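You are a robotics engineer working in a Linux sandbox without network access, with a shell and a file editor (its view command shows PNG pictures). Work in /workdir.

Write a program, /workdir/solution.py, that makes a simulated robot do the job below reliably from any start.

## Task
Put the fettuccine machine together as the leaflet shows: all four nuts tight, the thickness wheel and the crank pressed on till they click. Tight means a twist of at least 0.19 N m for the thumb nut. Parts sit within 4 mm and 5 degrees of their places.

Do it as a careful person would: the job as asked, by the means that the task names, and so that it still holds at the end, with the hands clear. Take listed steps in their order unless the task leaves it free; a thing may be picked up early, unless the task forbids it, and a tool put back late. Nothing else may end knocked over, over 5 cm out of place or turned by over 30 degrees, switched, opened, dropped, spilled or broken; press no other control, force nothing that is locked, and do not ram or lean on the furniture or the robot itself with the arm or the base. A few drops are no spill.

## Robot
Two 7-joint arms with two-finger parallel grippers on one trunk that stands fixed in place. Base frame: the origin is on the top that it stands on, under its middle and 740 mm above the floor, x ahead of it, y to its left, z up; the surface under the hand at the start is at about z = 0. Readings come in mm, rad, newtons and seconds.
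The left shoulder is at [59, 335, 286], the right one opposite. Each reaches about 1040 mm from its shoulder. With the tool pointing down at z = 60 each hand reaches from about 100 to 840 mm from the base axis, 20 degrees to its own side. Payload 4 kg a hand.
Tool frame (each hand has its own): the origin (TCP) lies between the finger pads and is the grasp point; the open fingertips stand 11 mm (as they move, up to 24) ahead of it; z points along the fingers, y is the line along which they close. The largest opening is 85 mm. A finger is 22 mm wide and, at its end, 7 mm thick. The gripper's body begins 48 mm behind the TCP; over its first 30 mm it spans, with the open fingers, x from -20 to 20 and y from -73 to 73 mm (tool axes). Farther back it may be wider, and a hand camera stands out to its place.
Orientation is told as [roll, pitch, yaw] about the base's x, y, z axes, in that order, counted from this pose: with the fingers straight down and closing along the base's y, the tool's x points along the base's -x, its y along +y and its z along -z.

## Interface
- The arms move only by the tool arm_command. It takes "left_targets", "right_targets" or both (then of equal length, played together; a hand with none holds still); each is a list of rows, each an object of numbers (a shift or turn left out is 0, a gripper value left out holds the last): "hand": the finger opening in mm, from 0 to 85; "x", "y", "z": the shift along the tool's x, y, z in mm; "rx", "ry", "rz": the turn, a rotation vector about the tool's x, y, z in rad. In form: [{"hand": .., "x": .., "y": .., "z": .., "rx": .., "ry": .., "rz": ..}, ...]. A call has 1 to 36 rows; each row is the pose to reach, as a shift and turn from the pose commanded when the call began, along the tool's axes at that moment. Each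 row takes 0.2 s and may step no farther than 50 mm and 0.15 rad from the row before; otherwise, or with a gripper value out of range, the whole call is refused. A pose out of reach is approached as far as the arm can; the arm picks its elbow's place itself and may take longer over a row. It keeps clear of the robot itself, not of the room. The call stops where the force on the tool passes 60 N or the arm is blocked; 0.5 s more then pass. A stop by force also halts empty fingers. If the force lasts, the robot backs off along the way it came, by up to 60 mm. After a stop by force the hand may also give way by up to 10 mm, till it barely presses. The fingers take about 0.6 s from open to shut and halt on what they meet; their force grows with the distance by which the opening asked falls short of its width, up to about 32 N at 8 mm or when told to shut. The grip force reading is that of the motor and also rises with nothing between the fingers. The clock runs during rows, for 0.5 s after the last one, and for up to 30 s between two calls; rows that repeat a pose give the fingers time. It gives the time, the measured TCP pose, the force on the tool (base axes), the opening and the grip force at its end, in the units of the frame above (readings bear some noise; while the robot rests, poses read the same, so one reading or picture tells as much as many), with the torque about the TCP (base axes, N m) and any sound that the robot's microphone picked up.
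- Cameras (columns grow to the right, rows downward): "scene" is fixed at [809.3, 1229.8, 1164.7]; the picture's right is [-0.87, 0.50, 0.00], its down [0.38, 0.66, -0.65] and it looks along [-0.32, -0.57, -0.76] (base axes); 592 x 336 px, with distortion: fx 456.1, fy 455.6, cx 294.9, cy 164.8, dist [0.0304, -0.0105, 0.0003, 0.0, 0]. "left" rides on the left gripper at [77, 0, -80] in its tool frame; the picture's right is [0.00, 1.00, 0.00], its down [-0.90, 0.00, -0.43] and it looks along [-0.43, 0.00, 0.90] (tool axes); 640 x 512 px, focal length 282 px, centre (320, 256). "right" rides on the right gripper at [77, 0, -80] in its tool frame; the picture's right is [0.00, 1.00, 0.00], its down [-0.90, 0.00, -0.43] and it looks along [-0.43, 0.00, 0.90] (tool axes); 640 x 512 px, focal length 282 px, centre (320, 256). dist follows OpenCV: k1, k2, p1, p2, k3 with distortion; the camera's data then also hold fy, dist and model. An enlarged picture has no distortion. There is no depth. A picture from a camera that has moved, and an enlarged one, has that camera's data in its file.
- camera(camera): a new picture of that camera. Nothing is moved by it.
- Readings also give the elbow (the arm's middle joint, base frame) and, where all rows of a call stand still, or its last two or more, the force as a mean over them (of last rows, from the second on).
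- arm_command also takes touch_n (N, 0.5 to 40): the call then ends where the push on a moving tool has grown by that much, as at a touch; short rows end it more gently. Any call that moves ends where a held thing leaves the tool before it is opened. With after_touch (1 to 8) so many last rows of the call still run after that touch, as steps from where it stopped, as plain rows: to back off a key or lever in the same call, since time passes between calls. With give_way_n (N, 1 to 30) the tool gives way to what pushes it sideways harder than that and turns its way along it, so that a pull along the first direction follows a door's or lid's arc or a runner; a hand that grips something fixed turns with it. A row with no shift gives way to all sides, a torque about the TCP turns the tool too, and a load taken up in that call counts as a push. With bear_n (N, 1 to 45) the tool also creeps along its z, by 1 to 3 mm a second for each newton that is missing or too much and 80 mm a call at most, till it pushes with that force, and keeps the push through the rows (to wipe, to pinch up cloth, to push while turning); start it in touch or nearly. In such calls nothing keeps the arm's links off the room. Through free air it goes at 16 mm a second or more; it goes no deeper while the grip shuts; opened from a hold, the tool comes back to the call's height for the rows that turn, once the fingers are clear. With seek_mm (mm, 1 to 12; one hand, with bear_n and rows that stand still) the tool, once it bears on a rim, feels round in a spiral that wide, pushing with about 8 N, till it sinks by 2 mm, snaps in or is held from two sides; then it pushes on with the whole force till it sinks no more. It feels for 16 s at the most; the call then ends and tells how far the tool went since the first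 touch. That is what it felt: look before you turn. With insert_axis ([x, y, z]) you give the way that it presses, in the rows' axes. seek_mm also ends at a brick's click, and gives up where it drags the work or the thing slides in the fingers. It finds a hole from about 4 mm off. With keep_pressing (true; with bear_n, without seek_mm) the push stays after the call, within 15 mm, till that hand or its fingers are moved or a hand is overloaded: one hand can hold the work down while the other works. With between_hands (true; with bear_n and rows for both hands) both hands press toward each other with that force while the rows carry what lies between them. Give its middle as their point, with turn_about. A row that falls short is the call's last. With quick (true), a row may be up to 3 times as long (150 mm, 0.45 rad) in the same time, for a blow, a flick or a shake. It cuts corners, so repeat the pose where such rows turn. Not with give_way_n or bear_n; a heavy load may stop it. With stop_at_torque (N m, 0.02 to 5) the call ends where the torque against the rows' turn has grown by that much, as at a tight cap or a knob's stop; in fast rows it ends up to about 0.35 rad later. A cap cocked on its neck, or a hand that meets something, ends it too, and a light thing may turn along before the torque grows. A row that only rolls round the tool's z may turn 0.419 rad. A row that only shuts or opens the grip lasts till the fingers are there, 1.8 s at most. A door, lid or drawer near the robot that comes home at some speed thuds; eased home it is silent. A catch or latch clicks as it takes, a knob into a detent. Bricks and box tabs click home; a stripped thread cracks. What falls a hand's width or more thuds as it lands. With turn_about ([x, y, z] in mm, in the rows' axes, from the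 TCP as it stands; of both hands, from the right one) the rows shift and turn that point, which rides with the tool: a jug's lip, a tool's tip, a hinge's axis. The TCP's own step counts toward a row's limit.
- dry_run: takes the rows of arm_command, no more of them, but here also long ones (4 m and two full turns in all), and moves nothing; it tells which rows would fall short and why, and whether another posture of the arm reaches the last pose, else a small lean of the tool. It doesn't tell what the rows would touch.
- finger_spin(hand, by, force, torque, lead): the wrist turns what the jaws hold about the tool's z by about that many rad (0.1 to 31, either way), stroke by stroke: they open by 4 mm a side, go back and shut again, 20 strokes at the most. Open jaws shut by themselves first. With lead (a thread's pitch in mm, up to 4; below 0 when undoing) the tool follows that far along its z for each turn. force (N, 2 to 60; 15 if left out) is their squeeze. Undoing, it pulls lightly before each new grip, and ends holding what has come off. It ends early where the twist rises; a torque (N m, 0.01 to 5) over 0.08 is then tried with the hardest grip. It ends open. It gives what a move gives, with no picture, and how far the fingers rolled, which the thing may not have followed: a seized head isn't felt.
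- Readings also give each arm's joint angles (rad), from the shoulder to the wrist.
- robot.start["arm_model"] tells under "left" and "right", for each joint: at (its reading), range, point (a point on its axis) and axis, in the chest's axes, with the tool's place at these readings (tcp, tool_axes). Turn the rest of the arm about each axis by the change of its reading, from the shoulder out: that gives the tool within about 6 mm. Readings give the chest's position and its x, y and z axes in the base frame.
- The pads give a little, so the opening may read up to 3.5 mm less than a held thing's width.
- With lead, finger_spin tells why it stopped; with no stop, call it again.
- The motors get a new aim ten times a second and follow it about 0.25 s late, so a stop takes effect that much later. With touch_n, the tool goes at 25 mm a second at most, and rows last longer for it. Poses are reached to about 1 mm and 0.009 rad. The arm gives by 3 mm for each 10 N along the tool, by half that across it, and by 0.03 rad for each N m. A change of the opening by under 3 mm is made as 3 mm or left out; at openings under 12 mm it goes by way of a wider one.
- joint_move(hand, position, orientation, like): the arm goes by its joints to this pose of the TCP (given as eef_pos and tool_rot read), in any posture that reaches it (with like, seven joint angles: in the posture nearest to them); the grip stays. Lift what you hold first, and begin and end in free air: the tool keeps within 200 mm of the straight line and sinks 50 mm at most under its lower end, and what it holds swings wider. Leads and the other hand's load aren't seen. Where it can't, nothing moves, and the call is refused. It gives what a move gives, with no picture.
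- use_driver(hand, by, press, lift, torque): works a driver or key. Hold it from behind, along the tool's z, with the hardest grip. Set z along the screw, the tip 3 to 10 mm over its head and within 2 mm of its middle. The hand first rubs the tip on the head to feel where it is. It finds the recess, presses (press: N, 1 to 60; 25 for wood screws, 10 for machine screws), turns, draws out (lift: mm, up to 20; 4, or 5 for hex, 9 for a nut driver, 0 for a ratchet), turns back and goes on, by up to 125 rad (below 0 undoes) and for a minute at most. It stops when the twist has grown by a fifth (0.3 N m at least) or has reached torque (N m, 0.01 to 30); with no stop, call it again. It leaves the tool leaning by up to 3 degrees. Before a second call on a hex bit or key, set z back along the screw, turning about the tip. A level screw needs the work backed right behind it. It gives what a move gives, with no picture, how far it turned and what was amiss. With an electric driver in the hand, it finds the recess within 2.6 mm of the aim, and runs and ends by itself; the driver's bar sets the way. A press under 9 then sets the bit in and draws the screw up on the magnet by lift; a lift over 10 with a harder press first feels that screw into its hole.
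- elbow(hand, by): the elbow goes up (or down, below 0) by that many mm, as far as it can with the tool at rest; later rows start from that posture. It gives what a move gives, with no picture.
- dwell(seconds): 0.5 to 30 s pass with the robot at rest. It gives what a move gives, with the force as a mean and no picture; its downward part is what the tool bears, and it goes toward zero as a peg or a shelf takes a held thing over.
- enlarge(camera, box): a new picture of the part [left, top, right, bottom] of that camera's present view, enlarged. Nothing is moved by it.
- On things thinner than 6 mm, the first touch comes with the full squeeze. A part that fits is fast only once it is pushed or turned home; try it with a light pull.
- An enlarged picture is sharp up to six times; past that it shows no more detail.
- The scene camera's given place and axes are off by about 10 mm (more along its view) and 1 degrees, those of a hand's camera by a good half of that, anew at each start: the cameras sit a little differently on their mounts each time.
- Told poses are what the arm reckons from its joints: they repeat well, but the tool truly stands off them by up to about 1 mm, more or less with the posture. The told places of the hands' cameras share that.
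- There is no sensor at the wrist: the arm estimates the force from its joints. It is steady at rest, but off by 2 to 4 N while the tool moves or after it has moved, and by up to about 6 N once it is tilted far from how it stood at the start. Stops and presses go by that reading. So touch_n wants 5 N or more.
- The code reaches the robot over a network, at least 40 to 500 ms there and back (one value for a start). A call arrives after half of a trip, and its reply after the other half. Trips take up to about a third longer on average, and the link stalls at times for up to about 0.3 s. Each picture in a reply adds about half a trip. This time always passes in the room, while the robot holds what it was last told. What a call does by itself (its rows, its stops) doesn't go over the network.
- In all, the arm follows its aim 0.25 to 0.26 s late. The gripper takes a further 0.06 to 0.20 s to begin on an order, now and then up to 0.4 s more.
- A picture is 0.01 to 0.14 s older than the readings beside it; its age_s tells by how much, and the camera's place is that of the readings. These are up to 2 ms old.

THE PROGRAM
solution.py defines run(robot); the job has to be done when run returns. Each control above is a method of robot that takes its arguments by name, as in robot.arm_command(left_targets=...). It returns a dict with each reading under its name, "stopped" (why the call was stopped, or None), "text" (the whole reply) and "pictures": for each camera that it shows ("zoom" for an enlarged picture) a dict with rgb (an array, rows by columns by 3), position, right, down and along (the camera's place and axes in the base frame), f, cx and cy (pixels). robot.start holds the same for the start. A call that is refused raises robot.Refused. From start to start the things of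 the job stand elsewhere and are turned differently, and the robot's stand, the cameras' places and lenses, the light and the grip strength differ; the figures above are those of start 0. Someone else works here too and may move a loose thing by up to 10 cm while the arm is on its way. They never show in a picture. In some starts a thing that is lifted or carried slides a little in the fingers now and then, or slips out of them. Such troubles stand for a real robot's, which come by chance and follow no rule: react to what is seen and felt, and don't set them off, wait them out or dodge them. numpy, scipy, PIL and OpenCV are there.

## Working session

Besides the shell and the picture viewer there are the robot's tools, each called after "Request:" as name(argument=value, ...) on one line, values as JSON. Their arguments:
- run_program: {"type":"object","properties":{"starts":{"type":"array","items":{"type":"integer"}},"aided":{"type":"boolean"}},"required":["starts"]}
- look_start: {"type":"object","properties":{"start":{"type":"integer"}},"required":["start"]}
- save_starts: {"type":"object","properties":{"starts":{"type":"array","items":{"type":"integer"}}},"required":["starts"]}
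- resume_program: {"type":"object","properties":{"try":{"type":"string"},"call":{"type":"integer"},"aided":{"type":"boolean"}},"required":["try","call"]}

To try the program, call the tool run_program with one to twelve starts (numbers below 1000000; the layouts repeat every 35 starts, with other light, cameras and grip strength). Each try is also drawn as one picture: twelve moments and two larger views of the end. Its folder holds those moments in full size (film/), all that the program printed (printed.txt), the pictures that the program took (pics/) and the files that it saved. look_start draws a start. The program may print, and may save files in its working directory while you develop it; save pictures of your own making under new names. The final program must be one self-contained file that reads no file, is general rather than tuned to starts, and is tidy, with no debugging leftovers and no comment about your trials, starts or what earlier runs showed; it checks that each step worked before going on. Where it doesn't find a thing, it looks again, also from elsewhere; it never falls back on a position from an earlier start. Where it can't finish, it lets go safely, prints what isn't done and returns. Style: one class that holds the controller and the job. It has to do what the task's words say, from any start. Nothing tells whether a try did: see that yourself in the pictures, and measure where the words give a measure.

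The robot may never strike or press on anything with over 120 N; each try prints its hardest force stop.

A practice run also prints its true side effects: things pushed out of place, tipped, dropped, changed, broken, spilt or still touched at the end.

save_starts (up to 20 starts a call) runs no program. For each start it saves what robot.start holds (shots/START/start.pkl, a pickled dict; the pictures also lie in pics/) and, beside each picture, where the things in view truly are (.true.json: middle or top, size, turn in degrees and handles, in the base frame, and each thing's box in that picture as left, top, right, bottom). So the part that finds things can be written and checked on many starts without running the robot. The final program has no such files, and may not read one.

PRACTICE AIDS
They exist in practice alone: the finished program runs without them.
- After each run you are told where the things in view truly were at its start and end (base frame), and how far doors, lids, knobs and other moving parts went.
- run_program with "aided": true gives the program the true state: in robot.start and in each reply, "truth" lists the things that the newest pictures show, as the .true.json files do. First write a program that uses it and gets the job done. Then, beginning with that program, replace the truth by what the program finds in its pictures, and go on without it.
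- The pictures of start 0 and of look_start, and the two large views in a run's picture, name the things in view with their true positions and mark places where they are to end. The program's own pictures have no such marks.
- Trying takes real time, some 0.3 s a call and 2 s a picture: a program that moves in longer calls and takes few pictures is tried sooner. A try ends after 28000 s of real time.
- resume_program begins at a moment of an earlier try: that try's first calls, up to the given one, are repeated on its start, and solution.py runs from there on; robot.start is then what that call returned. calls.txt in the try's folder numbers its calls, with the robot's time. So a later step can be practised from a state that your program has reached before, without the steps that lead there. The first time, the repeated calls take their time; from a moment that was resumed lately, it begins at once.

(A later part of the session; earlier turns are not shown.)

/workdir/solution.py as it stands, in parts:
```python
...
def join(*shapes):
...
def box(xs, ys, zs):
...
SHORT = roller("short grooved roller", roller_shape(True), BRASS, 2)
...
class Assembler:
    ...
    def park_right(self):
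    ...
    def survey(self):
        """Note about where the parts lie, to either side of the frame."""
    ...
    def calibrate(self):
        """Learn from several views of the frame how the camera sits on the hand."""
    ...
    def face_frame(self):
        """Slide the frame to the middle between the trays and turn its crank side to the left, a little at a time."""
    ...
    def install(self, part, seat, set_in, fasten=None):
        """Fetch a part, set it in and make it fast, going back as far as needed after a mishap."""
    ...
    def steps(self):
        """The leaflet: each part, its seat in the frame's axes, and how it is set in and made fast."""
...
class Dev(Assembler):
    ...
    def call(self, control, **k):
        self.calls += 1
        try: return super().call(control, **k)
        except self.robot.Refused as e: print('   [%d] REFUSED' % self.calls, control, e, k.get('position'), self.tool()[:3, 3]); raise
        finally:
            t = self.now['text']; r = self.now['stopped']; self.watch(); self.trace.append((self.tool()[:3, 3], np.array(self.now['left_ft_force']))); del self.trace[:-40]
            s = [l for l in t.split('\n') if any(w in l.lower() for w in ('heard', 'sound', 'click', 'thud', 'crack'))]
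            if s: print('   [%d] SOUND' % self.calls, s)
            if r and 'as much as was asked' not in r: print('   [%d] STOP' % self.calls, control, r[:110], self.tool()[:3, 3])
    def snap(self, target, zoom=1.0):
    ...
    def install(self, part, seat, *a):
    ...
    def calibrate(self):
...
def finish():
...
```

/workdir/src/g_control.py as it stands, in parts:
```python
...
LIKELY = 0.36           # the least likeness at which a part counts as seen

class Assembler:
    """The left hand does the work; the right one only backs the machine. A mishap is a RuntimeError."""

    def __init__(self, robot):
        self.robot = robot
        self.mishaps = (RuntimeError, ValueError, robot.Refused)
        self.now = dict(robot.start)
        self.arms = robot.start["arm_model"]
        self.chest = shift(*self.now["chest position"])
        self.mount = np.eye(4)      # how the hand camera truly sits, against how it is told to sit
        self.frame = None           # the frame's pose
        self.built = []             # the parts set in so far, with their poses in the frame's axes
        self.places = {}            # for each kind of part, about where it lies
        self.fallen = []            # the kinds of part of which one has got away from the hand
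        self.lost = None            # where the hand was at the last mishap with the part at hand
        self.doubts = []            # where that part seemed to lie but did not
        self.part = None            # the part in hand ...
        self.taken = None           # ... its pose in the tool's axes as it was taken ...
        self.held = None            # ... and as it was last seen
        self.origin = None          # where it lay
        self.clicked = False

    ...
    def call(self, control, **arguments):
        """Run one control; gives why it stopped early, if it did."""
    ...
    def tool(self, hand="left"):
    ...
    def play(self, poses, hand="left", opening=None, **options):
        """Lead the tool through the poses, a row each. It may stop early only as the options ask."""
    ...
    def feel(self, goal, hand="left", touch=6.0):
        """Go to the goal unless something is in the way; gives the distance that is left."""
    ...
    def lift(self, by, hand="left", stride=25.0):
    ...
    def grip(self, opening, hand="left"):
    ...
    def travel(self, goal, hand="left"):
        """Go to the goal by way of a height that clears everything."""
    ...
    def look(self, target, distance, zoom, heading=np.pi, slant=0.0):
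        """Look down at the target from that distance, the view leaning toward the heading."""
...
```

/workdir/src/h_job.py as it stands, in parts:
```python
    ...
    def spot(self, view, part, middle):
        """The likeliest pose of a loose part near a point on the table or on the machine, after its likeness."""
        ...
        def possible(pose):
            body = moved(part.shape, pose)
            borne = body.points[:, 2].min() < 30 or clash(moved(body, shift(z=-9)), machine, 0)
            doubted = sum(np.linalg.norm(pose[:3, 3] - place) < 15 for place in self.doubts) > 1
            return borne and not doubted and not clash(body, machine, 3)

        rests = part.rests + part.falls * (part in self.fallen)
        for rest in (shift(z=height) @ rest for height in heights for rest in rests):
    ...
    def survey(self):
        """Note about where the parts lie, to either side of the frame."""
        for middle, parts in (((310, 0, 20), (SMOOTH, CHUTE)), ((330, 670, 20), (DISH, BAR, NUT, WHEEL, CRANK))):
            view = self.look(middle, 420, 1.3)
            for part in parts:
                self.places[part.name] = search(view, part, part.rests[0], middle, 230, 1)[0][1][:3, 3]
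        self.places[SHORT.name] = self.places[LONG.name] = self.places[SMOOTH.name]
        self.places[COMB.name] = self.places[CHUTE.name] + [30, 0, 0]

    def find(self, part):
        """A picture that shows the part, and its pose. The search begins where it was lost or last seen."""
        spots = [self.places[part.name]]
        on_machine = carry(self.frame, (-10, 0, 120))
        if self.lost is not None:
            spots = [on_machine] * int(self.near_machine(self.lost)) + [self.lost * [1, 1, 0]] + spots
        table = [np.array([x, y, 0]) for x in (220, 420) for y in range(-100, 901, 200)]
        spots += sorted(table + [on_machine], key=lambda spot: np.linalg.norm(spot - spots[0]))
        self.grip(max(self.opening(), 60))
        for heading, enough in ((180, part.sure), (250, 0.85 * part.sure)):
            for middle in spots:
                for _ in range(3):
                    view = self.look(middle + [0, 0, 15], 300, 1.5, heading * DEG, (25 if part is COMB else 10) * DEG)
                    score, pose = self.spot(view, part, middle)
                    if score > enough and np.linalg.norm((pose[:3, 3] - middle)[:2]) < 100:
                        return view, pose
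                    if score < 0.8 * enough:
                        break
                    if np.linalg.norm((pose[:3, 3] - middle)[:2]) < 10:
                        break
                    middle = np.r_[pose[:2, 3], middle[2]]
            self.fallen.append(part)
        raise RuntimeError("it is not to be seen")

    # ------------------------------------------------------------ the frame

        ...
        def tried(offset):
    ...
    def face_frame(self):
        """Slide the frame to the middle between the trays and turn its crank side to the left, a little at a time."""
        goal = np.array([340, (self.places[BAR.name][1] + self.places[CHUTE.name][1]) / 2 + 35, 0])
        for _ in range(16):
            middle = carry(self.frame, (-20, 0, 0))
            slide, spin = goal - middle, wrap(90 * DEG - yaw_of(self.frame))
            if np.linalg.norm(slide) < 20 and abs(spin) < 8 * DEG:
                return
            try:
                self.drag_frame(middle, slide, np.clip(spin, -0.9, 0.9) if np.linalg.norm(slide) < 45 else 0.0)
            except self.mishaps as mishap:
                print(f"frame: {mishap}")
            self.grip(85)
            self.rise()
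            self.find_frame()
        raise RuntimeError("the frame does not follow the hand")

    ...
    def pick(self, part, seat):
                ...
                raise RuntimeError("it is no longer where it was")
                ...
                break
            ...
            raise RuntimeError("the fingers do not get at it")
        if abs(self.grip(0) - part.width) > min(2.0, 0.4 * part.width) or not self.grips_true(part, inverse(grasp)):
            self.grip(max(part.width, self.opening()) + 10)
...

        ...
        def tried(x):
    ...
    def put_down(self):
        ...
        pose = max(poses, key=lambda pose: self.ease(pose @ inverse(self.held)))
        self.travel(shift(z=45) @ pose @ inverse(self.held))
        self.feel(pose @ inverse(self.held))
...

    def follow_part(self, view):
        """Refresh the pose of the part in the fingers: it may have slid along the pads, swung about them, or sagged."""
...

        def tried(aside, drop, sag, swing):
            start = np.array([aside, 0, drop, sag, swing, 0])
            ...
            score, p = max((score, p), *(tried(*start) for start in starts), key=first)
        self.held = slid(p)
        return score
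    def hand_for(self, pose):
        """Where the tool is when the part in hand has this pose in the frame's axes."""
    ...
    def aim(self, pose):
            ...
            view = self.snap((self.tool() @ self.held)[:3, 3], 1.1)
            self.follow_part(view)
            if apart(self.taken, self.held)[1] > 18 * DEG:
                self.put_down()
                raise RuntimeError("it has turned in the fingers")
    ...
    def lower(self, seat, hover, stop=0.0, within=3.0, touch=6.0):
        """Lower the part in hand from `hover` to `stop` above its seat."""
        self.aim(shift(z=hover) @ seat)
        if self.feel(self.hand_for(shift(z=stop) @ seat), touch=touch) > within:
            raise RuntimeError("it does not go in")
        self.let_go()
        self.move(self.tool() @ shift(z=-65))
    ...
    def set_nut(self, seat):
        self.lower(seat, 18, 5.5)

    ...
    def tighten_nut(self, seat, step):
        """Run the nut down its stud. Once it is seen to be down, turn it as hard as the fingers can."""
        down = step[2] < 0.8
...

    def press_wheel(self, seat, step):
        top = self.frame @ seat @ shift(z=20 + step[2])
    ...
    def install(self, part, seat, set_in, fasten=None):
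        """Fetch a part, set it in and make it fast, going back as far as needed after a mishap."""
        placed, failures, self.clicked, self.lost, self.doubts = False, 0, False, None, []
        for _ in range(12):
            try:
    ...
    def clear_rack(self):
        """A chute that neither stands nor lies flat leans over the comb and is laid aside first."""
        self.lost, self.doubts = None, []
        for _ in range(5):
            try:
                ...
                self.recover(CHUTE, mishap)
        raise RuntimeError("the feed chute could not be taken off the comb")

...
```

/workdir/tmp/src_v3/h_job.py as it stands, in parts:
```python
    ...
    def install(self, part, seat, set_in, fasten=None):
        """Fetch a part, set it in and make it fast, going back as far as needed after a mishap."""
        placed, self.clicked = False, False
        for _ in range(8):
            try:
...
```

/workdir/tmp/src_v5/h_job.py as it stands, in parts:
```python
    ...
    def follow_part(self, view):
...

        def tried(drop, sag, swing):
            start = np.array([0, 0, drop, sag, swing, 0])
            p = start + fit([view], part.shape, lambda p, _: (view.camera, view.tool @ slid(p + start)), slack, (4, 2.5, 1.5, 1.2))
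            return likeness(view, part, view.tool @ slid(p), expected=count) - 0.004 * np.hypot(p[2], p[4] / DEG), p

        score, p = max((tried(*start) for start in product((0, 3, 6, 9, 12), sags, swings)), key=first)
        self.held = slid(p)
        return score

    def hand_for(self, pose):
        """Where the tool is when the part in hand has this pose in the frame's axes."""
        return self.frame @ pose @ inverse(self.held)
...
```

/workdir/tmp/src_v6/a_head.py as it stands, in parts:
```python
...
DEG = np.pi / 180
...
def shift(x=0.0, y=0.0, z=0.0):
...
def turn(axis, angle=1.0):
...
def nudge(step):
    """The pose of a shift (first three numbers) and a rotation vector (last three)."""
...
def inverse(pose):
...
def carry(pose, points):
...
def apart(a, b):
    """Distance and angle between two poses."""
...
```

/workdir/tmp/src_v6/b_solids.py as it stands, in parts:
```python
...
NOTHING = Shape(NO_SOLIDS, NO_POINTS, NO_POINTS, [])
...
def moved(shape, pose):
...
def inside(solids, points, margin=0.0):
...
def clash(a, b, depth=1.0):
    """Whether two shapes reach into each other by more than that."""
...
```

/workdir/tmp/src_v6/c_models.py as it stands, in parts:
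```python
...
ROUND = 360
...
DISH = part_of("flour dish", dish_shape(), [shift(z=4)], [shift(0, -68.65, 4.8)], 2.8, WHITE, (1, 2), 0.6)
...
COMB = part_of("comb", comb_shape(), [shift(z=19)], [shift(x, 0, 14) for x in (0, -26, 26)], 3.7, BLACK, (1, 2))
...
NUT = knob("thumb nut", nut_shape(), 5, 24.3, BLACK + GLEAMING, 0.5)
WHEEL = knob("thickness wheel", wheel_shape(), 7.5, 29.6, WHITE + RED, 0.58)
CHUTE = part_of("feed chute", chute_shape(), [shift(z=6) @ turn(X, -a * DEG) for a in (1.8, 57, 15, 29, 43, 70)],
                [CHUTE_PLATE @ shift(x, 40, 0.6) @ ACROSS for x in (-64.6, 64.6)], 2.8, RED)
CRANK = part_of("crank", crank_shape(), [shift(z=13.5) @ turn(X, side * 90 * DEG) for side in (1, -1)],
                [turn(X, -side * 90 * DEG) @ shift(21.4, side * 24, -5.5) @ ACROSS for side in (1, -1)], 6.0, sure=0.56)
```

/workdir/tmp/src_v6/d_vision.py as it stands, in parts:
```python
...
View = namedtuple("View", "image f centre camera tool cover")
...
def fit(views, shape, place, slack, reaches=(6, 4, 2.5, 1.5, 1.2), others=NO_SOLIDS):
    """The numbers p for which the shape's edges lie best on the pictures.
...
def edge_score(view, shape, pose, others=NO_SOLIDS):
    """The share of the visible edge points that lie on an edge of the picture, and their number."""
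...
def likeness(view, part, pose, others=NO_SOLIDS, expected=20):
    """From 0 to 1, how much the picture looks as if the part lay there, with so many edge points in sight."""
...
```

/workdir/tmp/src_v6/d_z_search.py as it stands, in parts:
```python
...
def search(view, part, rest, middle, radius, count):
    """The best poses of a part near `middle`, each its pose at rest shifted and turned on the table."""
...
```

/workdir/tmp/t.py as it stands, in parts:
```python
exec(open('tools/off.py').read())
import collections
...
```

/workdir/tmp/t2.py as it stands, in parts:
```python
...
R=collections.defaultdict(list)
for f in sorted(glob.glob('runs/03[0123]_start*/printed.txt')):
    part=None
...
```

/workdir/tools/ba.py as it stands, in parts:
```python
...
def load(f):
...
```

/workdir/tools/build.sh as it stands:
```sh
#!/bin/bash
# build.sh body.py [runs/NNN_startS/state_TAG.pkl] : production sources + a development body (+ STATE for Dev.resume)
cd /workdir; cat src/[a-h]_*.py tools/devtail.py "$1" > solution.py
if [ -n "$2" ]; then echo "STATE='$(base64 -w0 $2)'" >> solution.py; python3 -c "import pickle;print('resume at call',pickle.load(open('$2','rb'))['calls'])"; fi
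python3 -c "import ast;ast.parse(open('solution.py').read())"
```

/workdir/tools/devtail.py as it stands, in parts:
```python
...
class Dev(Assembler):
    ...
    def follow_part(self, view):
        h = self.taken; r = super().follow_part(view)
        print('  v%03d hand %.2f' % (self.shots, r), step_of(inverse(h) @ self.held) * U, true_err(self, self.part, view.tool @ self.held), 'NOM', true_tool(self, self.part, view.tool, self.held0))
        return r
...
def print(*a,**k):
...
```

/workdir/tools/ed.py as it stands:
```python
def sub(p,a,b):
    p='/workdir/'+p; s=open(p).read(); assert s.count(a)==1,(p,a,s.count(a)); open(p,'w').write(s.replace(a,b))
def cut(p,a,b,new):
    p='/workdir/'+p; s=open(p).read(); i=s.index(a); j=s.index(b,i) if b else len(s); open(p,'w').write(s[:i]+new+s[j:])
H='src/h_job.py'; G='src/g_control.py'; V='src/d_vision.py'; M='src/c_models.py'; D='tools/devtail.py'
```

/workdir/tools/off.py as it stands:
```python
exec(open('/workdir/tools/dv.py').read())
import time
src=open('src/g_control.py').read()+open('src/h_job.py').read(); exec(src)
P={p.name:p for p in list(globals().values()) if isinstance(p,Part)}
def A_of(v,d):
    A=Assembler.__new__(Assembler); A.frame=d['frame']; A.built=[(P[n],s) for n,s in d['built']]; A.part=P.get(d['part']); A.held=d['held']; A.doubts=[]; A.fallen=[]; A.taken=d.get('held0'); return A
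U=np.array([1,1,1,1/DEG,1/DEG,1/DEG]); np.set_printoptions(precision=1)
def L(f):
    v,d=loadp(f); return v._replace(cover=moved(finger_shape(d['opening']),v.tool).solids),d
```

View /workdir/tmp/m.png

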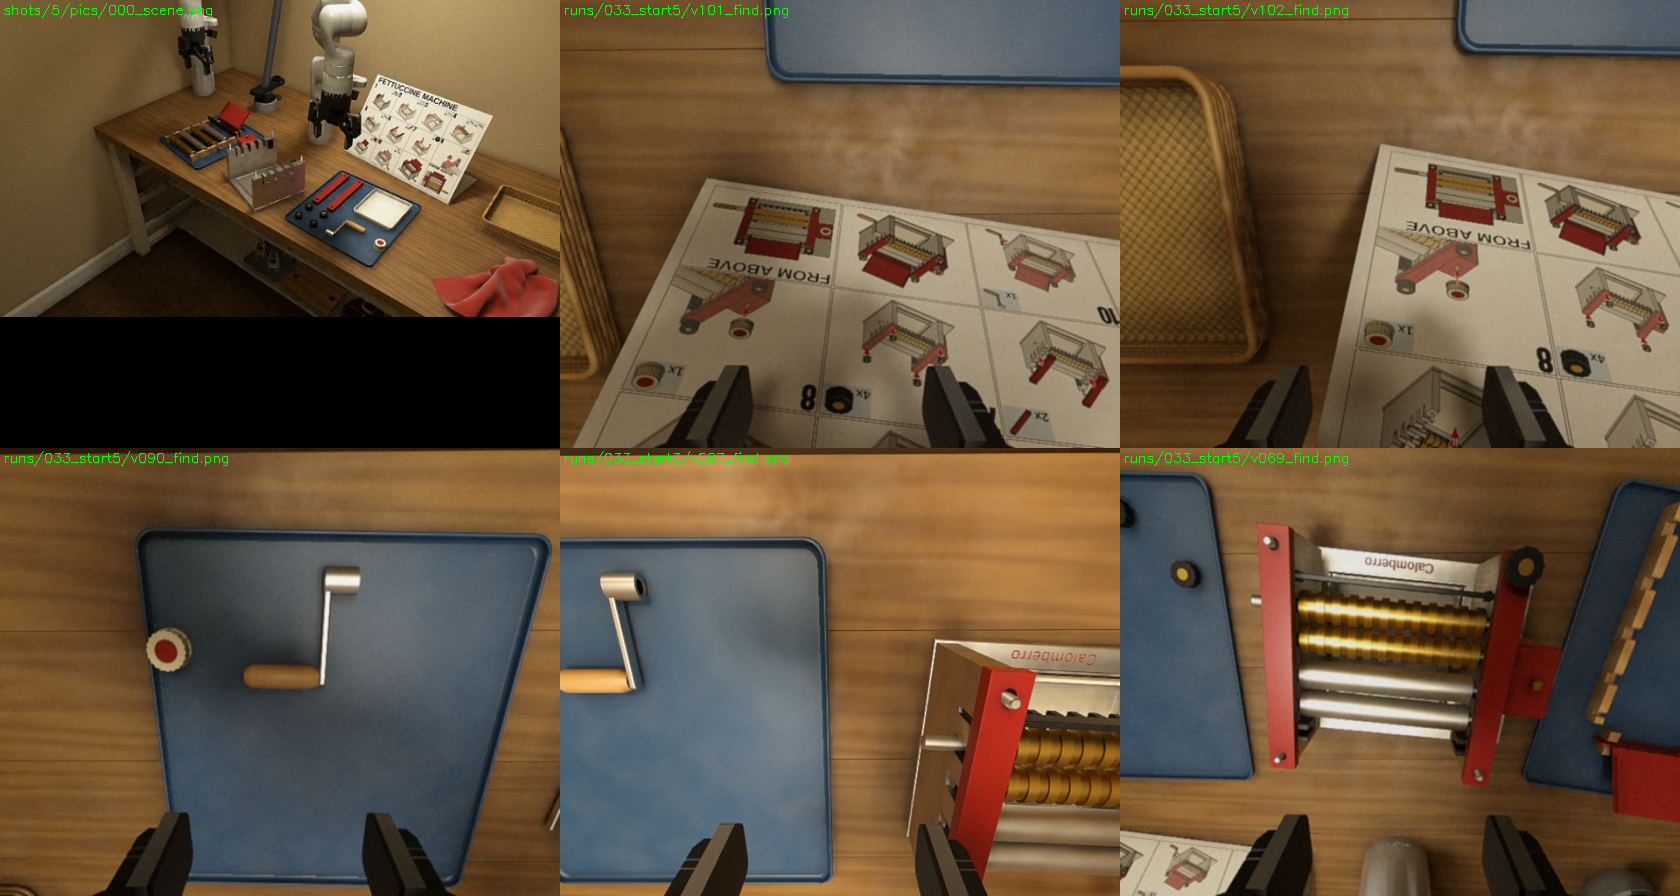

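```bash
cd /workdir && cat > tmp/t3.py <<'E'
exec(open('tools/off.py').read())
import re
np.set_printoptions(precision=1,suppress=True,linewidth=200)
c0=(CHUTE.shape.points.min(0)+CHUTE.shape.points.max(0))/2
for run in sorted(glob.glob('runs/03[123]_start*')):
    fs=sorted(glob.glob(run+'/v*.pkl'))
    for k,f in enumerate(fs[:-1]):
        if 'grips_true' not in f: continue
        d2=pickle.load(open(fs[k+1],'rb'))
        if d2['part']!='feed chute' or 'aim' not in fs[k+1]: continue
        v,d=L(f[:-15]); taken=d2['held0']
        T=[t for t in d['truth'] if 'chute' in t['name']][0]; T2=[t for t in d2['truth'] if 'chute' in t['name']][0]
        e=v.tool[:3,:3].T@(T['centre']-carry(v.tool@taken,c0))
        t2=View(*d2['view']).tool
        e2=t2[:3,:3].T@(T2['centre']-carry(t2@taken,c0))
        p=fit([v],CHUTE.shape,lambda p,_:(v.camera,v.tool@nudge(p)@taken),[2.5,1,2.5,.02,.02,.02],(4,2.5,1.5,1.2))
        txt=open(run+'/printed.txt').read()
        n=int(f.split('/v')[1][:3])
        hz=re.findall(r'hover \[.*?\] z ([\d.]+)',txt[:txt.index('v%03d hand'%(n+1))])[-1]
        print(run[5:].ljust(12),'hover z',hz,'at grip',e,'fit',p*U,'later',e2,'open %.1f %.1f'%(d['opening'],d2['opening']),'tilt',T['tilt'])
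E
python3 tmp/t3.py; head -c 1500 runs/033_start33/calls.txt; grep -n "finger_spin" runs/033_start33/calls.txt | head -3
```

```text
031_start11  hover z 6.8 at grip [ 0.2  0.1 -0.4] fit [ 0.3  0.4 -0.2  0.2  0.3 -0.2] later [-11.9   0.9  10.9] open 3.1 3.1 tilt 3
031_start13  hover z 6.6 at grip [-0.8  0.3  0.4] fit [-0.3  0.2  0.8  0.1 -0.9  0.2] later [-0.3  0.8  4. ] open 2.9 3.1 tilt 56
031_start21  hover z 8.1 at grip [0.1 0.4 0.8] fit [-0.3  0.2 -0.3  0.  -0.1  0.2] later [-0.1  0.8  2.1] open 2.8 3.2 tilt 2
031_start24  hover z 6.5 at grip [-0.1  0.6 -0.7] fit [-0.2 -0.6  0.5  0.3  0.3  0.3] later [0.7 0.4 0.7] open 2.9 3.1 tilt 3
031_start30  hover z 7.4 at grip [0.2 0.2 0.8] fit [ 0.   0.2  0.5 -0.1  0.4  0. ] later [1.1 0.7 2.8] open 2.8 3.2 tilt 3
031_start32  hover z 3.2 at grip [-0.7 -0.5 -1.4] fit [-0.5  0.9 -0.2  0.1  1.3 -0.4] later [-0.7  0.4  1.1] open 2.6 3.3 tilt 58
031_start34  hover z 6.1 at grip [-0.2 -0.6 -0.1] fit [-0.5 -0.1  0.9  1.  -0.3 -0.4] later [-0.5  2.3  8.6] open 3.3 3.3 tilt 3
031_start6   hover z 7.7 at grip [ 0.6  0.3 -0.2] fit [ 0.2  0.1 -0.5 -0.4  0.1 -0.5] later [0.2 0.6 3.3] open 3.2 3.2 tilt 3
031_start9   hover z 6.6 at grip [-1.8  0.7  0.2] fit [-1.  -0.6  0.6  0.4  0.5 -0.1] later [-1.2  0.8  2.9] open 2.9 3.2 tilt 3
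032_start1   hover z 3.8 at grip [ 1.3 -0.9 -1.1] fit [-1.1  0.2 -0.9 -0.5  1.3 -0.4] later [0.5 0.3 2.3] open 3.2 3.2 tilt 58
032_start10  hover z 7.1 at grip [ 0.  -0.3  0.8] fit [-0.1  0.6  0.8 -0.2  0.7  0.2] later [0.2 0.7 2.2] open 2.8 3.2 tilt 3
032_start12  hover z 4.4 at grip [-0.1 -0.4  0.6] fit [-0.9  0.3  1.4  0.2  1.1  0.1] later [-0.1  1.7  5. ] open 2.9 3.2 tilt 58
032_start14  hover z 4.8 at grip [-0.   0.1  0.6] fit [-0.2  0.1 -0.5  0.1  0.8  0. ] later [ 0.9 -3.7 11.7] open 2.8 3.2 tilt 58
032_start15  hover z 26.5 at grip [ 0.2 -0.8  0.6] fit [-0.6 -0.2  0.5  0.1  1.2  0.2] later [0.5 0.4 3.3] open 2.7 3.1 tilt 71
032_start16  hover z 6.4 at grip [-0.4 -0.3 -0.5] fit [-0.7 -0.2  0.8  0.1  0.5  0.2] later [-1.1  0.5  2.2] open 2.9 3.1 tilt 3
032_start17  hover z 13.7 at grip [ 2.3 -1.4 -1.3] fit [-0.1 -0.3 -1.   0.2  1.4 -0.3] later [1.1 0.3 1. ] open 3.2 3.2 tilt 60
032_start18  hover z 6.8 at grip [ 0.3  0.2 -0.2] fit [-0.2  0.3  0.6  0.3  0.8  0.3] later [1.3 1.2 1.2] open 2.9 3.2 tilt 3
032_start19  hover z 20.7 at grip [-0.2 -0.3 -0.5] fit [-0.4  0.1  0.1 -0.1  0.3  0.1] later [-0.6  0.3  2.4] open 2.9 3.2 tilt 21
032_start2   hover z 3.8 at grip [-0.3  0.1 -0.9] fit [-1.6  0.2 -0.2 -0.   1.3 -0.2] later [-0.8  0.2  2. ] open 2.8 3.1 tilt 58
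032_start22  hover z 7.4 at grip [ 0.1  0.2 -0. ] fit [-0.9 -0.   1.4  0.6  0.4 -0.2] later [0.6 1.  3.7] open 2.7 3.0 tilt 3
032_start8   hover z 6.5 at grip [-1.9 -0.1  0. ] fit [-0.9  0.2  1.   0.6  0.4 -0. ] later [-1.1  1.1  2.2] open 2.7 3.0 tilt 3
033_start0   hover z 6.3 at grip [-1.  -0.3 -0.4] fit [-0.1  0.   0.5  0.2  0.4  0.1] later [-0.2  0.9  1.8] open 3.2 3.2 tilt 3
033_start20  hover z 6.9 at grip [ 0.1  0.2 -0.4] fit [-0.3 -0.5  0.4  0.4  0.5  0.3] later [0.6 0.5 1.5] open 2.7 3.1 tilt 3
033_start23  hover z 6.8 at grip [ 0.6 -0.2 -0.7] fit [-0.3 -0.2  0.5  0.3  0.5  0.2] later [0.3 0.1 1.2] open 2.9 2.9 tilt 3
033_start25  hover z 7.2 at grip [-0.8 -0.3  0.5] fit [-0.8  0.2  0.8  0.4  0.2  0. ] later [-0.7  1.1  3. ] open 2.9 3.2 tilt 2
033_start27  hover z 7.4 at grip [ 0.1  0.2 -0.4] fit [-0.9  0.8  0.1  0.3  0.2  0. ] later [0.4 1.8 7.5] open 2.8 3.1 tilt 3
033_start28  hover z 6.4 at grip [-0.5 -0.4 -0.8] fit [-0.8  0.2 -0.  -0.   0.4  0.4] later [-0.6  0.2  0.6] open 2.9 2.9 tilt 3
033_start29  hover z 6.4 at grip [-0.8 -0.   0.3] fit [-0.3  1.   0.1 -0.2 -0.3 -0.1] later [-0.7  0.9  3. ] open 2.7 3.2 tilt 3
033_start31  hover z 6.9 at grip [-0.4 -0.8 -1. ] fit [-1.   0.9  0.9  0.6  0.2  0.2] later [-0.6 -0.1  2.1] open 3.2 3.2 tilt 3
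033_start33  hover z 7.5 at grip [-1.1 -0.3  1.4] fit [-1.4  0.4  1.8  0.2  0.4 -0.4] later [-14.1   9.7  26.7] open 2.7 3.2 tilt 3
033_start4   hover z 6.3 at grip [ 0.4 -0.5 -1.2] fit [-1.3 -0.4  0.2  0.   1.1  0.5] later [-0.3  0.3  0.1] open 3.1 3.1 tilt 3
1 3.2 s joint_move
2 11.0 s joint_move
3 12.2 s dwell
4 12.3 s enlarge
5 22.4 s joint_move
6 23.6 s dwell
7 23.7 s enlarge
8 29.7 s joint_move
9 30.9 s dwell
10 31.0 s enlarge
11 37.3 s joint_move
12 38.4 s dwell
13 38.6 s enlarge
14 56.2 s joint_move
15 57.3 s dwell
16 57.4 s enlarge
17 69.9 s joint_move
18 71.0 s dwell
19 71.1 s enlarge
20 79.5 s arm_command
21 85.7 s joint_move
22 87.1 s arm_command
23 90.2 s arm_command
24 91.9 s arm_command
25 96.9 s arm_command
26 98.0 s arm_command
27 100.0 s arm_command
28 102.5 s joint_move
29 103.7 s dwell
30 103.8 s enlarge
31 109.4 s arm_command
32 111.8 s joint_move
33 113.2 s arm_command
34 116.2 s arm_command
35 118.0 s arm_command
36 122.6 s arm_command
37 123.8 s arm_command
38 125.9 s arm_command
39 128.8 s joint_move
40 129.9 s dwell
41 130.0 s enlarge
42 135.5 s arm_command
43 138.0 s joint_move
44 139.4 s arm_command
45 142.5 s arm_command
46 144.3 s arm_command
47 148.9 s arm_command
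48 150.0 s arm_command
49 152.0 s arm_command
50 156.9 s joint_move
51 158.1 s dwell
52 158.2 s enlarge
53 162.3 s arm_command
54 166.7 s joint_move
55 167.6 s arm_command
56 168.7 s dwell
57 168.8 s enlarge
58 172.1 s arm_command
59 173.0 s arm_command
60 178.1 s joint_move
61 180.5 s arm_command
62 181.6 s dwell
63 181.8 s enlarge
64 183.1 s arm_command
65 185.7 s arm_command
66 186.7 s arm_command
67 187.8 s dwell
68 188.0 s enlarge
69 190.2 s arm_command
70 192.9 s arm_command
71 196.1 s joint_move
72 197.2 s dwell
73 197.4 s enlarge
74 392:392 903.2 s finger_spin
393:393 962.9 s finger_spin
394:394 1027.2 s finger_spin
```

```bash
cd /workdir && cat > tmp/bench.py <<'E'
exec(open('tools/off.py').read())
import sys
out=[]
names=sys.argv[1].split(',')
for f in sorted(glob.glob('runs/03[123]_start*/v*_aim.pkl')):
    d=pickle.load(open(f,'rb'))
    if d['part'].split()[-1] not in names: continue
    v,d=L(f[:-8]); part=P[d['part']]; taken=d['held0']; down=-v.tool[2,:3]
    swings, slack = np.arange(-2, 3) * 0.08, [0.5, 0.5, 1.5, 0.02, 0.025, 0.01]
    if part is DISH or part.symmetry[1] == ROUND: swings, slack[4] = (0,), 1e-4
    count = edge_score(v, part.shape, v.tool @ taken)[1]
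    c0=(part.shape.points.min(0)+part.shape.points.max(0))/2
    Ts=[t for t in d['truth'] if part.name.split()[-1] in t['name']]
    if not Ts: continue
    T=min(Ts,key=lambda t:np.linalg.norm(t['centre']-carry(v.tool@taken,c0)))
    slid=lambda p: shift(*p[2] * down + [p[0], p[1], 18]) @ turn(p[3:]) @ shift(z=-18) @ taken
    c=[]
    for drop,swing in product((0,3,6,9),swings):
        s=np.array([0,0,drop,0,swing,0])
        p=s+fit([v],part.shape,lambda p,_:(v.camera,v.tool@slid(p+s)),slack,(4,2.5,1.5,1.2))
        c.append((likeness(v,part,v.tool@slid(p),expected=count),np.linalg.norm([p[2],p[4]/DEG]),np.linalg.norm(T['centre']-carry(v.tool@slid(p),c0))))
    out.append((f,part.name,np.array(c)))
pickle.dump(out,open('tmp/bench_%s.pkl'%names[0],'wb'))
E
export OMP_NUM_THREADS=1 OPENBLAS_NUM_THREADS=1; (python3 tmp/bench.py comb & python3 tmp/bench.py dish,nut,wheel; wait) 2>&1 | tail -3; cat > tmp/t4.py <<'E'
import pickle,numpy as np,collections
np.set_printoptions(precision=1,suppress=True)
R=pickle.load(open('tmp/bench_comb.pkl','rb'))+pickle.load(open('tmp/bench_dish.pkl','rb'))
for n in sorted({r[1] for r in R}):
    for pen in (0.002,0.004,0.008,0.012,0.02,0.04):
        e=np.array([c[(c[:,0]-pen*c[:,1]).argmax(),2] for f,m,c in R if m==n])
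        print(n,pen,len(e),'mean %.2f'%e.mean(),np.sort(e)[-8:])
E
python3 tmp/t4.py
```

```text
comb 0.002 72 mean 1.78 [ 4.   4.2  6.   6.3  7.2  7.3  7.8 10. ]
comb 0.004 72 mean 1.39 [2.2 2.3 2.9 3.5 3.8 4.2 6.  7.1]
comb 0.008 72 mean 1.33 [2.2 2.3 2.3 2.9 3.5 3.8 4.2 6. ]
comb 0.012 72 mean 1.27 [1.9 2.  2.2 2.3 2.3 3.8 4.2 6. ]
comb 0.02 72 mean 1.14 [1.8 1.9 1.9 2.  2.  2.2 2.2 2.3]
comb 0.04 72 mean 1.21 [1.8 1.8 1.9 2.  2.2 2.2 4.3 4.6]
flour dish 0.002 70 mean 1.46 [2.8 2.9 3.  3.1 3.5 3.5 3.6 3.9]
flour dish 0.004 70 mean 1.44 [2.8 2.8 2.9 3.  3.1 3.5 3.6 3.9]
flour dish 0.008 70 mean 1.44 [2.8 2.8 2.9 3.  3.1 3.5 3.6 3.9]
flour dish 0.012 70 mean 1.43 [2.8 2.8 2.9 3.  3.1 3.5 3.6 3.9]
flour dish 0.02 70 mean 1.54 [2.8 2.9 3.  3.5 3.6 5.3 5.4 5.6]
flour dish 0.04 70 mean 1.77 [4.5 4.5 4.6 5.2 5.3 5.4 5.6 5.6]
thickness wheel 0.002 68 mean 0.94 [1.6 1.6 1.7 1.8 1.8 1.9 2.1 2.7]
thickness wheel 0.004 68 mean 0.94 [1.6 1.6 1.7 1.8 1.8 1.9 2.1 2.7]
thickness wheel 0.008 68 mean 0.94 [1.6 1.6 1.7 1.8 1.8 1.9 2.1 2.7]
thickness wheel 0.012 68 mean 0.94 [1.6 1.6 1.6 1.7 1.8 1.9 2.1 2.7]
thickness wheel 0.02 68 mean 0.93 [1.6 1.6 1.6 1.7 1.8 1.9 2.1 2.7]
thickness wheel 0.04 68 mean 1.03 [1.6 1.7 1.8 1.9 1.9 2.1 2.7 6.6]
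thumb nut 0.002 182 mean 1.11 [2.2 2.4 2.5 2.5 2.6 2.8 2.9 3.1]
thumb nut 0.004 182 mean 1.11 [2.2 2.4 2.5 2.5 2.6 2.8 2.9 3.1]
thumb nut 0.008 182 mean 1.11 [2.2 2.4 2.5 2.5 2.6 2.8 2.9 3.1]
thumb nut 0.012 182 mean 1.10 [2.2 2.4 2.5 2.5 2.6 2.8 2.9 3.1]
thumb nut 0.02 182 mean 1.10 [2.2 2.4 2.5 2.5 2.6 2.8 2.9 3.1]
thumb nut 0.04 182 mean 1.10 [2.3 2.4 2.5 2.5 2.6 2.8 2.9 3.1]
```

```bash
cd /workdir && cat > tmp/e.py <<'E'
exec(open('tools/ed.py').read())
# in-hand estimate
cut(H,'        def tried(aside, drop, sag, swing):','        self.held = slid(p)','''        def tried(drop, sag, swing):
            start = np.array([0, 0, drop, sag, swing, 0])
            p = start + fit([view], part.shape, lambda p, _: (view.camera, view.tool @ slid(p + start)), slack, (4, 2.5, 1.5, 1.2))
            oddness = min(np.hypot(p[2], p[4] / DEG), 8)
            return likeness(view, part, view.tool @ slid(p), expected=count) - 0.016 * oddness, p

        score, p = max((tried(*start) for start in product(drops, sags, swings)), key=first)
        if score < 0.3 and len(swings) > 1 and part is not CHUTE:
            starts = product(drops[::2], sags, np.arange(-16, 17) * 0.05)
            score, p = max((score, p), *(tried(*start) for start in starts), key=first)
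''')
sub(H,'''            self.follow_part(view)
            if apart(self.taken, self.held)[1] > 18 * DEG:
''','''            askew = self.follow_part(view) < LIKELY and self.part is CHUTE
            if askew or apart(self.taken, self.held)[1] > 18 * DEG:
''')
sub(H,'self.travel(shift(z=45) @ pose @ inverse(self.held))','self.travel(shift(z=90) @ pose @ inverse(self.held))')
sub(M,'CHUTE_PLATE @ shift(x, 40, 0.6)','CHUTE_PLATE @ shift(x, 40, -0.7)')
# feeling for the stud or pin
sub(H,'''        if self.feel(self.hand_for(shift(z=stop) @ seat), touch=touch) > within:
            raise RuntimeError("it does not go in")
''','''        goal = self.hand_for(shift(z=stop) @ seat)
        left = self.feel(goal, touch=touch)
        if self.part in (NUT, WHEEL) and left > within - 1:
            self.play([self.tool()] * 3, bear_n=8, seek_mm=4)
            left = self.tool()[2, 3] - goal[2, 3]
        if left > within:
            raise RuntimeError("it does not go in")
''')
sub(H,'self.lower(seat, 18, 5.5)','self.lower(seat, 18, 5.5, 2.5)')
# tightening
cut(H,'        """Run the nut down its stud.','    def press_wheel','''        """Run the nut down its stud. Once it is felt and seen to be down, turn it as hard as the fingers can."""
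        down = self.snug and step[2] < 1
        grasp = max((self.frame @ shift(z=0 if self.snug else 5) @ seat @ grasp for grasp in NUT.grasps), key=self.ease)
        self.grip(NUT.width + 10)
        self.travel(shift(z=20) @ grasp)
        if self.feel(grasp) > 3:
            raise RuntimeError("the fingers do not get at it")
        if down:
            self.call("finger_spin", hand="left", by=6.3, force=60, torque=0.8)
        else:
            self.snug = any(self.call("finger_spin", hand="left", by=15, force=15, torque=0.3, lead=1.0) for _ in range(4))
        self.lift(60)
        return down

''')
sub(G,'''        self.clicked = False
''','''        self.clicked = False        # whether it has been heard to click
        self.snug = False           # whether it has been felt to tighten
        self.looks = 0              # how many pictures have been searched for it
''')
sub(H,'''        placed, failures, self.clicked, self.lost, self.doubts = False, 0, False, None, []
''','''        placed, failures, self.clicked, self.snug = False, 0, False, False
        self.lost, self.doubts, self.looks = None, [], 0
''')
sub(H,'''        self.lost, self.doubts = None, []
        for _ in range(5):''','''        self.lost, self.doubts, self.looks = None, [], 0
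        for _ in range(5):''')
# the search
sub(H,'''            doubted = sum(np.linalg.norm(pose[:3, 3] - place) < 15 for place in self.doubts) > 1
            return borne and not doubted and not clash(body, machine, 3)
''','''            doubted = sum(np.linalg.norm(pose[:3, 3] - place) < 15 for place in self.doubts) > 1
            on_crank = part is NUT and pose[2, 2] < 0.6 and inside(self.crank.solids, body.points.mean(0)[None], 8)[0]
            return borne and in_field(pose[:3, 3]) and not (doubted or on_crank or clash(body, machine, 3))
''')
sub(H,'''                self.places[part.name] = search(view, part, part.rests[0], middle, 230, 1)[0][1][:3, 3]
''','''                pose = max((search(view, part, rest, middle, 230, 1)[0] for rest in part.rests[:2]), key=first)[1]
                self.places[part.name] = pose[:3, 3]
                if part is CRANK:
                    self.crank = moved(CRANK.shape, pose)
''')
sub(G,'''        self.fallen = [] ''','''        self.crank = NOTHING        # the crank as it lies on the tray: its hub looks like a nut on its side
        self.fallen = [] ''')
sub(G,'''class Assembler:''','''def in_field(point):
    """Whether a place lies in the free part of the table, in front of the leaflet and the robot."""
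    return point[0] > 135 and -260 < point[1] < 980


class Assembler:''')
cut(H,'''            for middle in spots:
                for _ in range(3):''','    # ------------------------------------------------------------ the frame','''            for middle in filter(in_field, spots):
                for _ in range(3):
                    self.looks += 1
                    if self.looks > 50:
                        raise LookupError(f"the {part.name} is not to be seen where it can be taken")
                    view = self.look(middle + [0, 0, 15], 300, 1.5, heading * DEG, (25 if part is COMB else 10) * DEG)
                    score, pose = self.spot(view, part, middle)
                    distance = np.linalg.norm((pose[:3, 3] - middle)[:2])
                    if score > enough and distance < 100:
                        return view, pose
                    if score < 0.8 * enough or distance < 40:
                        break
                    middle = np.r_[pose[:2, 3], middle[2]]
            self.fallen.append(part)
        raise LookupError(f"the {part.name} is not to be seen")

''')
sub(H,'''        except self.mishaps as mishap:
            print(f"Stopped''','''        except (LookupError, *self.mishaps) as mishap:
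            print(f"Stopped''')
E
python3 tmp/e.py && sed -n '/def spot/,/the frame$/p' src/h_job.py
```

```text
    def spot(self, view, part, middle):
        """The likeliest pose of a loose part near a point on the table or on the machine, after its likeness."""
        machine, found = self.machine(), [(0, shift(*middle))]
        heights = (90, 115, 135) if middle[2] > 60 else (0, 11) if self.near_machine(middle) else (0,)

        def possible(pose):
            body = moved(part.shape, pose)
            borne = body.points[:, 2].min() < 30 or clash(moved(body, shift(z=-9)), machine, 0)
            doubted = sum(np.linalg.norm(pose[:3, 3] - place) < 15 for place in self.doubts) > 1
            on_crank = part is NUT and pose[2, 2] < 0.6 and inside(self.crank.solids, body.points.mean(0)[None], 8)[0]
            return borne and in_field(pose[:3, 3]) and not (doubted or on_crank or clash(body, machine, 3))

        rests = part.rests + part.falls * (part in self.fallen)
        for rest in (shift(z=height) @ rest for height in heights for rest in rests):
            for _, pose in search(view, part, rest, middle, 130, 4):
                pose = align([view], part, settle(view, part, pose, 3, others=machine.solids), machine.solids)
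                score, pose = recognition(view, part, pose, machine.solids)
                found.append((score * possible(pose), pose))
            if max(found, key=first)[0] > 1.4 * part.sure:
                break
        return max(found, key=first)

    def survey(self):
        """Note about where the parts lie, to either side of the frame."""
        for middle, parts in (((310, 0, 20), (SMOOTH, CHUTE)), ((330, 670, 20), (DISH, BAR, NUT, WHEEL, CRANK))):
            view = self.look(middle, 420, 1.3)
            for part in parts:
                pose = max((search(view, part, rest, middle, 230, 1)[0] for rest in part.rests[:2]), key=first)[1]
                self.places[part.name] = pose[:3, 3]
                if part is CRANK:
                    self.crank = moved(CRANK.shape, pose)
        self.places[SHORT.name] = self.places[LONG.name] = self.places[SMOOTH.name]
        self.places[COMB.name] = self.places[CHUTE.name] + [30, 0, 0]

    def find(self, part):
        """A picture that shows the part, and its pose. The search begins where it was lost or last seen."""
        spots = [self.places[part.name]]
        on_machine = carry(self.frame, (-10, 0, 120))
        if self.lost is not None:
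            spots = [on_machine] * int(self.near_machine(self.lost)) + [self.lost * [1, 1, 0]] + spots
        table = [np.array([x, y, 0]) for x in (220, 420) for y in range(-100, 901, 200)]
        spots += sorted(table + [on_machine], key=lambda spot: np.linalg.norm(spot - spots[0]))
        self.grip(max(self.opening(), 60))
        for heading, enough in ((180, part.sure), (250, 0.85 * part.sure)):
            for middle in filter(in_field, spots):
                for _ in range(3):
                    self.looks += 1
                    if self.looks > 50:
                        raise LookupError(f"the {part.name} is not to be seen where it can be taken")
                    view = self.look(middle + [0, 0, 15], 300, 1.5, heading * DEG, (25 if part is COMB else 10) * DEG)
                    score, pose = self.spot(view, part, middle)
                    distance = np.linalg.norm((pose[:3, 3] - middle)[:2])
                    if score > enough and distance < 100:
                        return view, pose
                    if score < 0.8 * enough or distance < 40:
                        break
                    middle = np.r_[pose[:2, 3], middle[2]]
            self.fallen.append(part)
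        raise LookupError(f"the {part.name} is not to be seen")

    # ------------------------------------------------------------ the frame
```

```bash
cd /workdir && cat > tmp/e.py <<'E'
exec(open('tools/ed.py').read())
cut(H,'''                pose = max((search(view, part, rest, middle, 230''','''        self.places[SHORT.name] =''','''                self.places[part.name] = search(view, part, part.rests[0], middle, 230, 1)[0][1][:3, 3]
        self.crank = moved(CRANK.shape, self.spot(view, CRANK, self.places[CRANK.name])[1])
''')
sub(H,'''            on_crank = part is NUT and pose[2, 2] < 0.6 and inside(self.crank.solids, body.points.mean(0)[None], 8)[0]
            return borne and in_field(pose[:3, 3]) and not (doubted or on_crank or clash(body, machine, 3))
''','''            mistaken = part in (NUT, WHEEL) and pose[2, 2] < 0.6 and inside(decoys, body.points.mean(0)[None], 8)[0]
            return borne and in_field(pose[:3, 3]) and not (doubted or mistaken or clash(body, machine, 3))
''')
sub(H,'''        heights = (90, 115, 135) if''','''        decoys = join(self.crank, moved(box((-138, 96), (-92, 92), (0, 60)), self.frame)).solids
        heights = (90, 115, 135) if''')
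sub(D,'''            if r and 'as much as was asked' not in r''','''            if 'seek_mm' in k: print('   [%d] SEEK' % self.calls, r, '|', [l for l in t.split('\\n') if ':' not in l[:22] or 'seek' in l][:3], self.tool()[:3, 3] - p0, self.now['left_ft_force'], 'dt %.1f' % (self.now['time'] - t0))
            if r and 'as much as was asked' not in r''')
sub(D,'''        self.calls += 1
        try: return''','''        self.calls += 1; p0 = self.tool()[:3, 3]; t0 = self.now['time']
        try: return''')
E
python3 tmp/e.py && cat > tmp/seek.py <<'E'
class T(Dev):
    off=np.zeros(2); shallow=0
    def hand_for(self,pose):
        return super().hand_for(shift(*self.off)@pose if self.part in (NUT,WHEEL) else pose)
    def holds(self,part,pose,seat):
        r=super().holds(part,pose,seat)
        if part is CHUTE and self.shallow:
            r=[(t,g@shift(z=-self.shallow)) for t,g in r]; print('  SHALLOW',self.shallow); self.shallow=0
        return r
    def pick(self,part,seat):
        super().pick(part,seat)
        if part is CHUTE: self.taken=self.held=self.held0=min((inverse(g) for g in CHUTE.grasps),key=lambda g:sum(apart(g,self.taken)*np.array([1,100])))
    def recover(self,part,m):
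        self.off=self.off*0; super().recover(part,m)
def run(robot):
    A=T(robot)
    rng=np.random.default_rng(int(abs(sum(robot.start['left_eef_pos'])*10)))
    try:
        A.park_right(); A.calibrate(); A.survey(); A.face_frame()
        S=list(A.steps())
        for step,r in zip(S[8:11]+S[12:13],(1.3,1.9,2.6,2.2)):
            a=rng.uniform(0,7); A.off=r*np.array([np.cos(a),np.sin(a)]); print('  OFF',A.off)
            A.install(*step[:3 if step[0] is NUT else 4])
        A.shallow=rng.choice([0,3.6,4.2])
        A.looks=0
        A.install(*S[13])
        print('ALL DONE')
    except (LookupError,*A.mishaps) as e: print('FAILED',e)
    finish()
E
tools/build.sh tmp/seek.py && sed -i 's/self.looks > 50/self.looks > 7/' solution.py && cat > tmp/t1.py <<'E'
exec(open('tools/off.py').read())
for s in (0,3,5,20,23,27,31,33):
    f=sorted(glob.glob('runs/033_start%d/v*_survey.pkl'%s))[-1]
    v,d=L(f[:-11]); A=A_of(v,d); A.crank=NOTHING
    pl=search(v,CRANK,CRANK.rests[0],(330,670,20),230,1)[0][1][:3,3]
    t=time.time(); sc,pose=A.spot(v,CRANK,pl)
    print(s,'%.2f'%sc,carry(pose,(CRANK.shape.points.min(0)+CRANK.shape.points.max(0))/2),[t['centre'] for t in d['truth'] if 'crank' in t['name']],'%.1f s'%(time.time()-t))
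E
python3 tmp/t1.py
```

```text
0 0.79 [451.6 691.   12.1] [[448.0, 690.0, 14.0]] 1.3 s
3 0.78 [450.4 689.5  12.6] [[448.0, 690.0, 14.0]] 2.6 s
5 0.76 [454.1 685.2  12.2] [[452.0, 687.0, 14.0]] 2.6 s
20 0.64 [400.3 636.9  12.3] [[398.0, 637.0, 14.0]] 3.8 s
23 0.75 [452.2 688.7  13.4] [[448.0, 690.0, 14.0]] 3.9 s
27 0.59 [398.2 639.6  12.7] [[398.0, 640.0, 14.0]] 4.0 s
31 0.76 [451.2 689.9  11.7] [[448.0, 690.0, 14.0]] 2.5 s
33 0.80 [450.3 688.9  12.5] [[448.0, 690.0, 14.0]] 1.0 s
```

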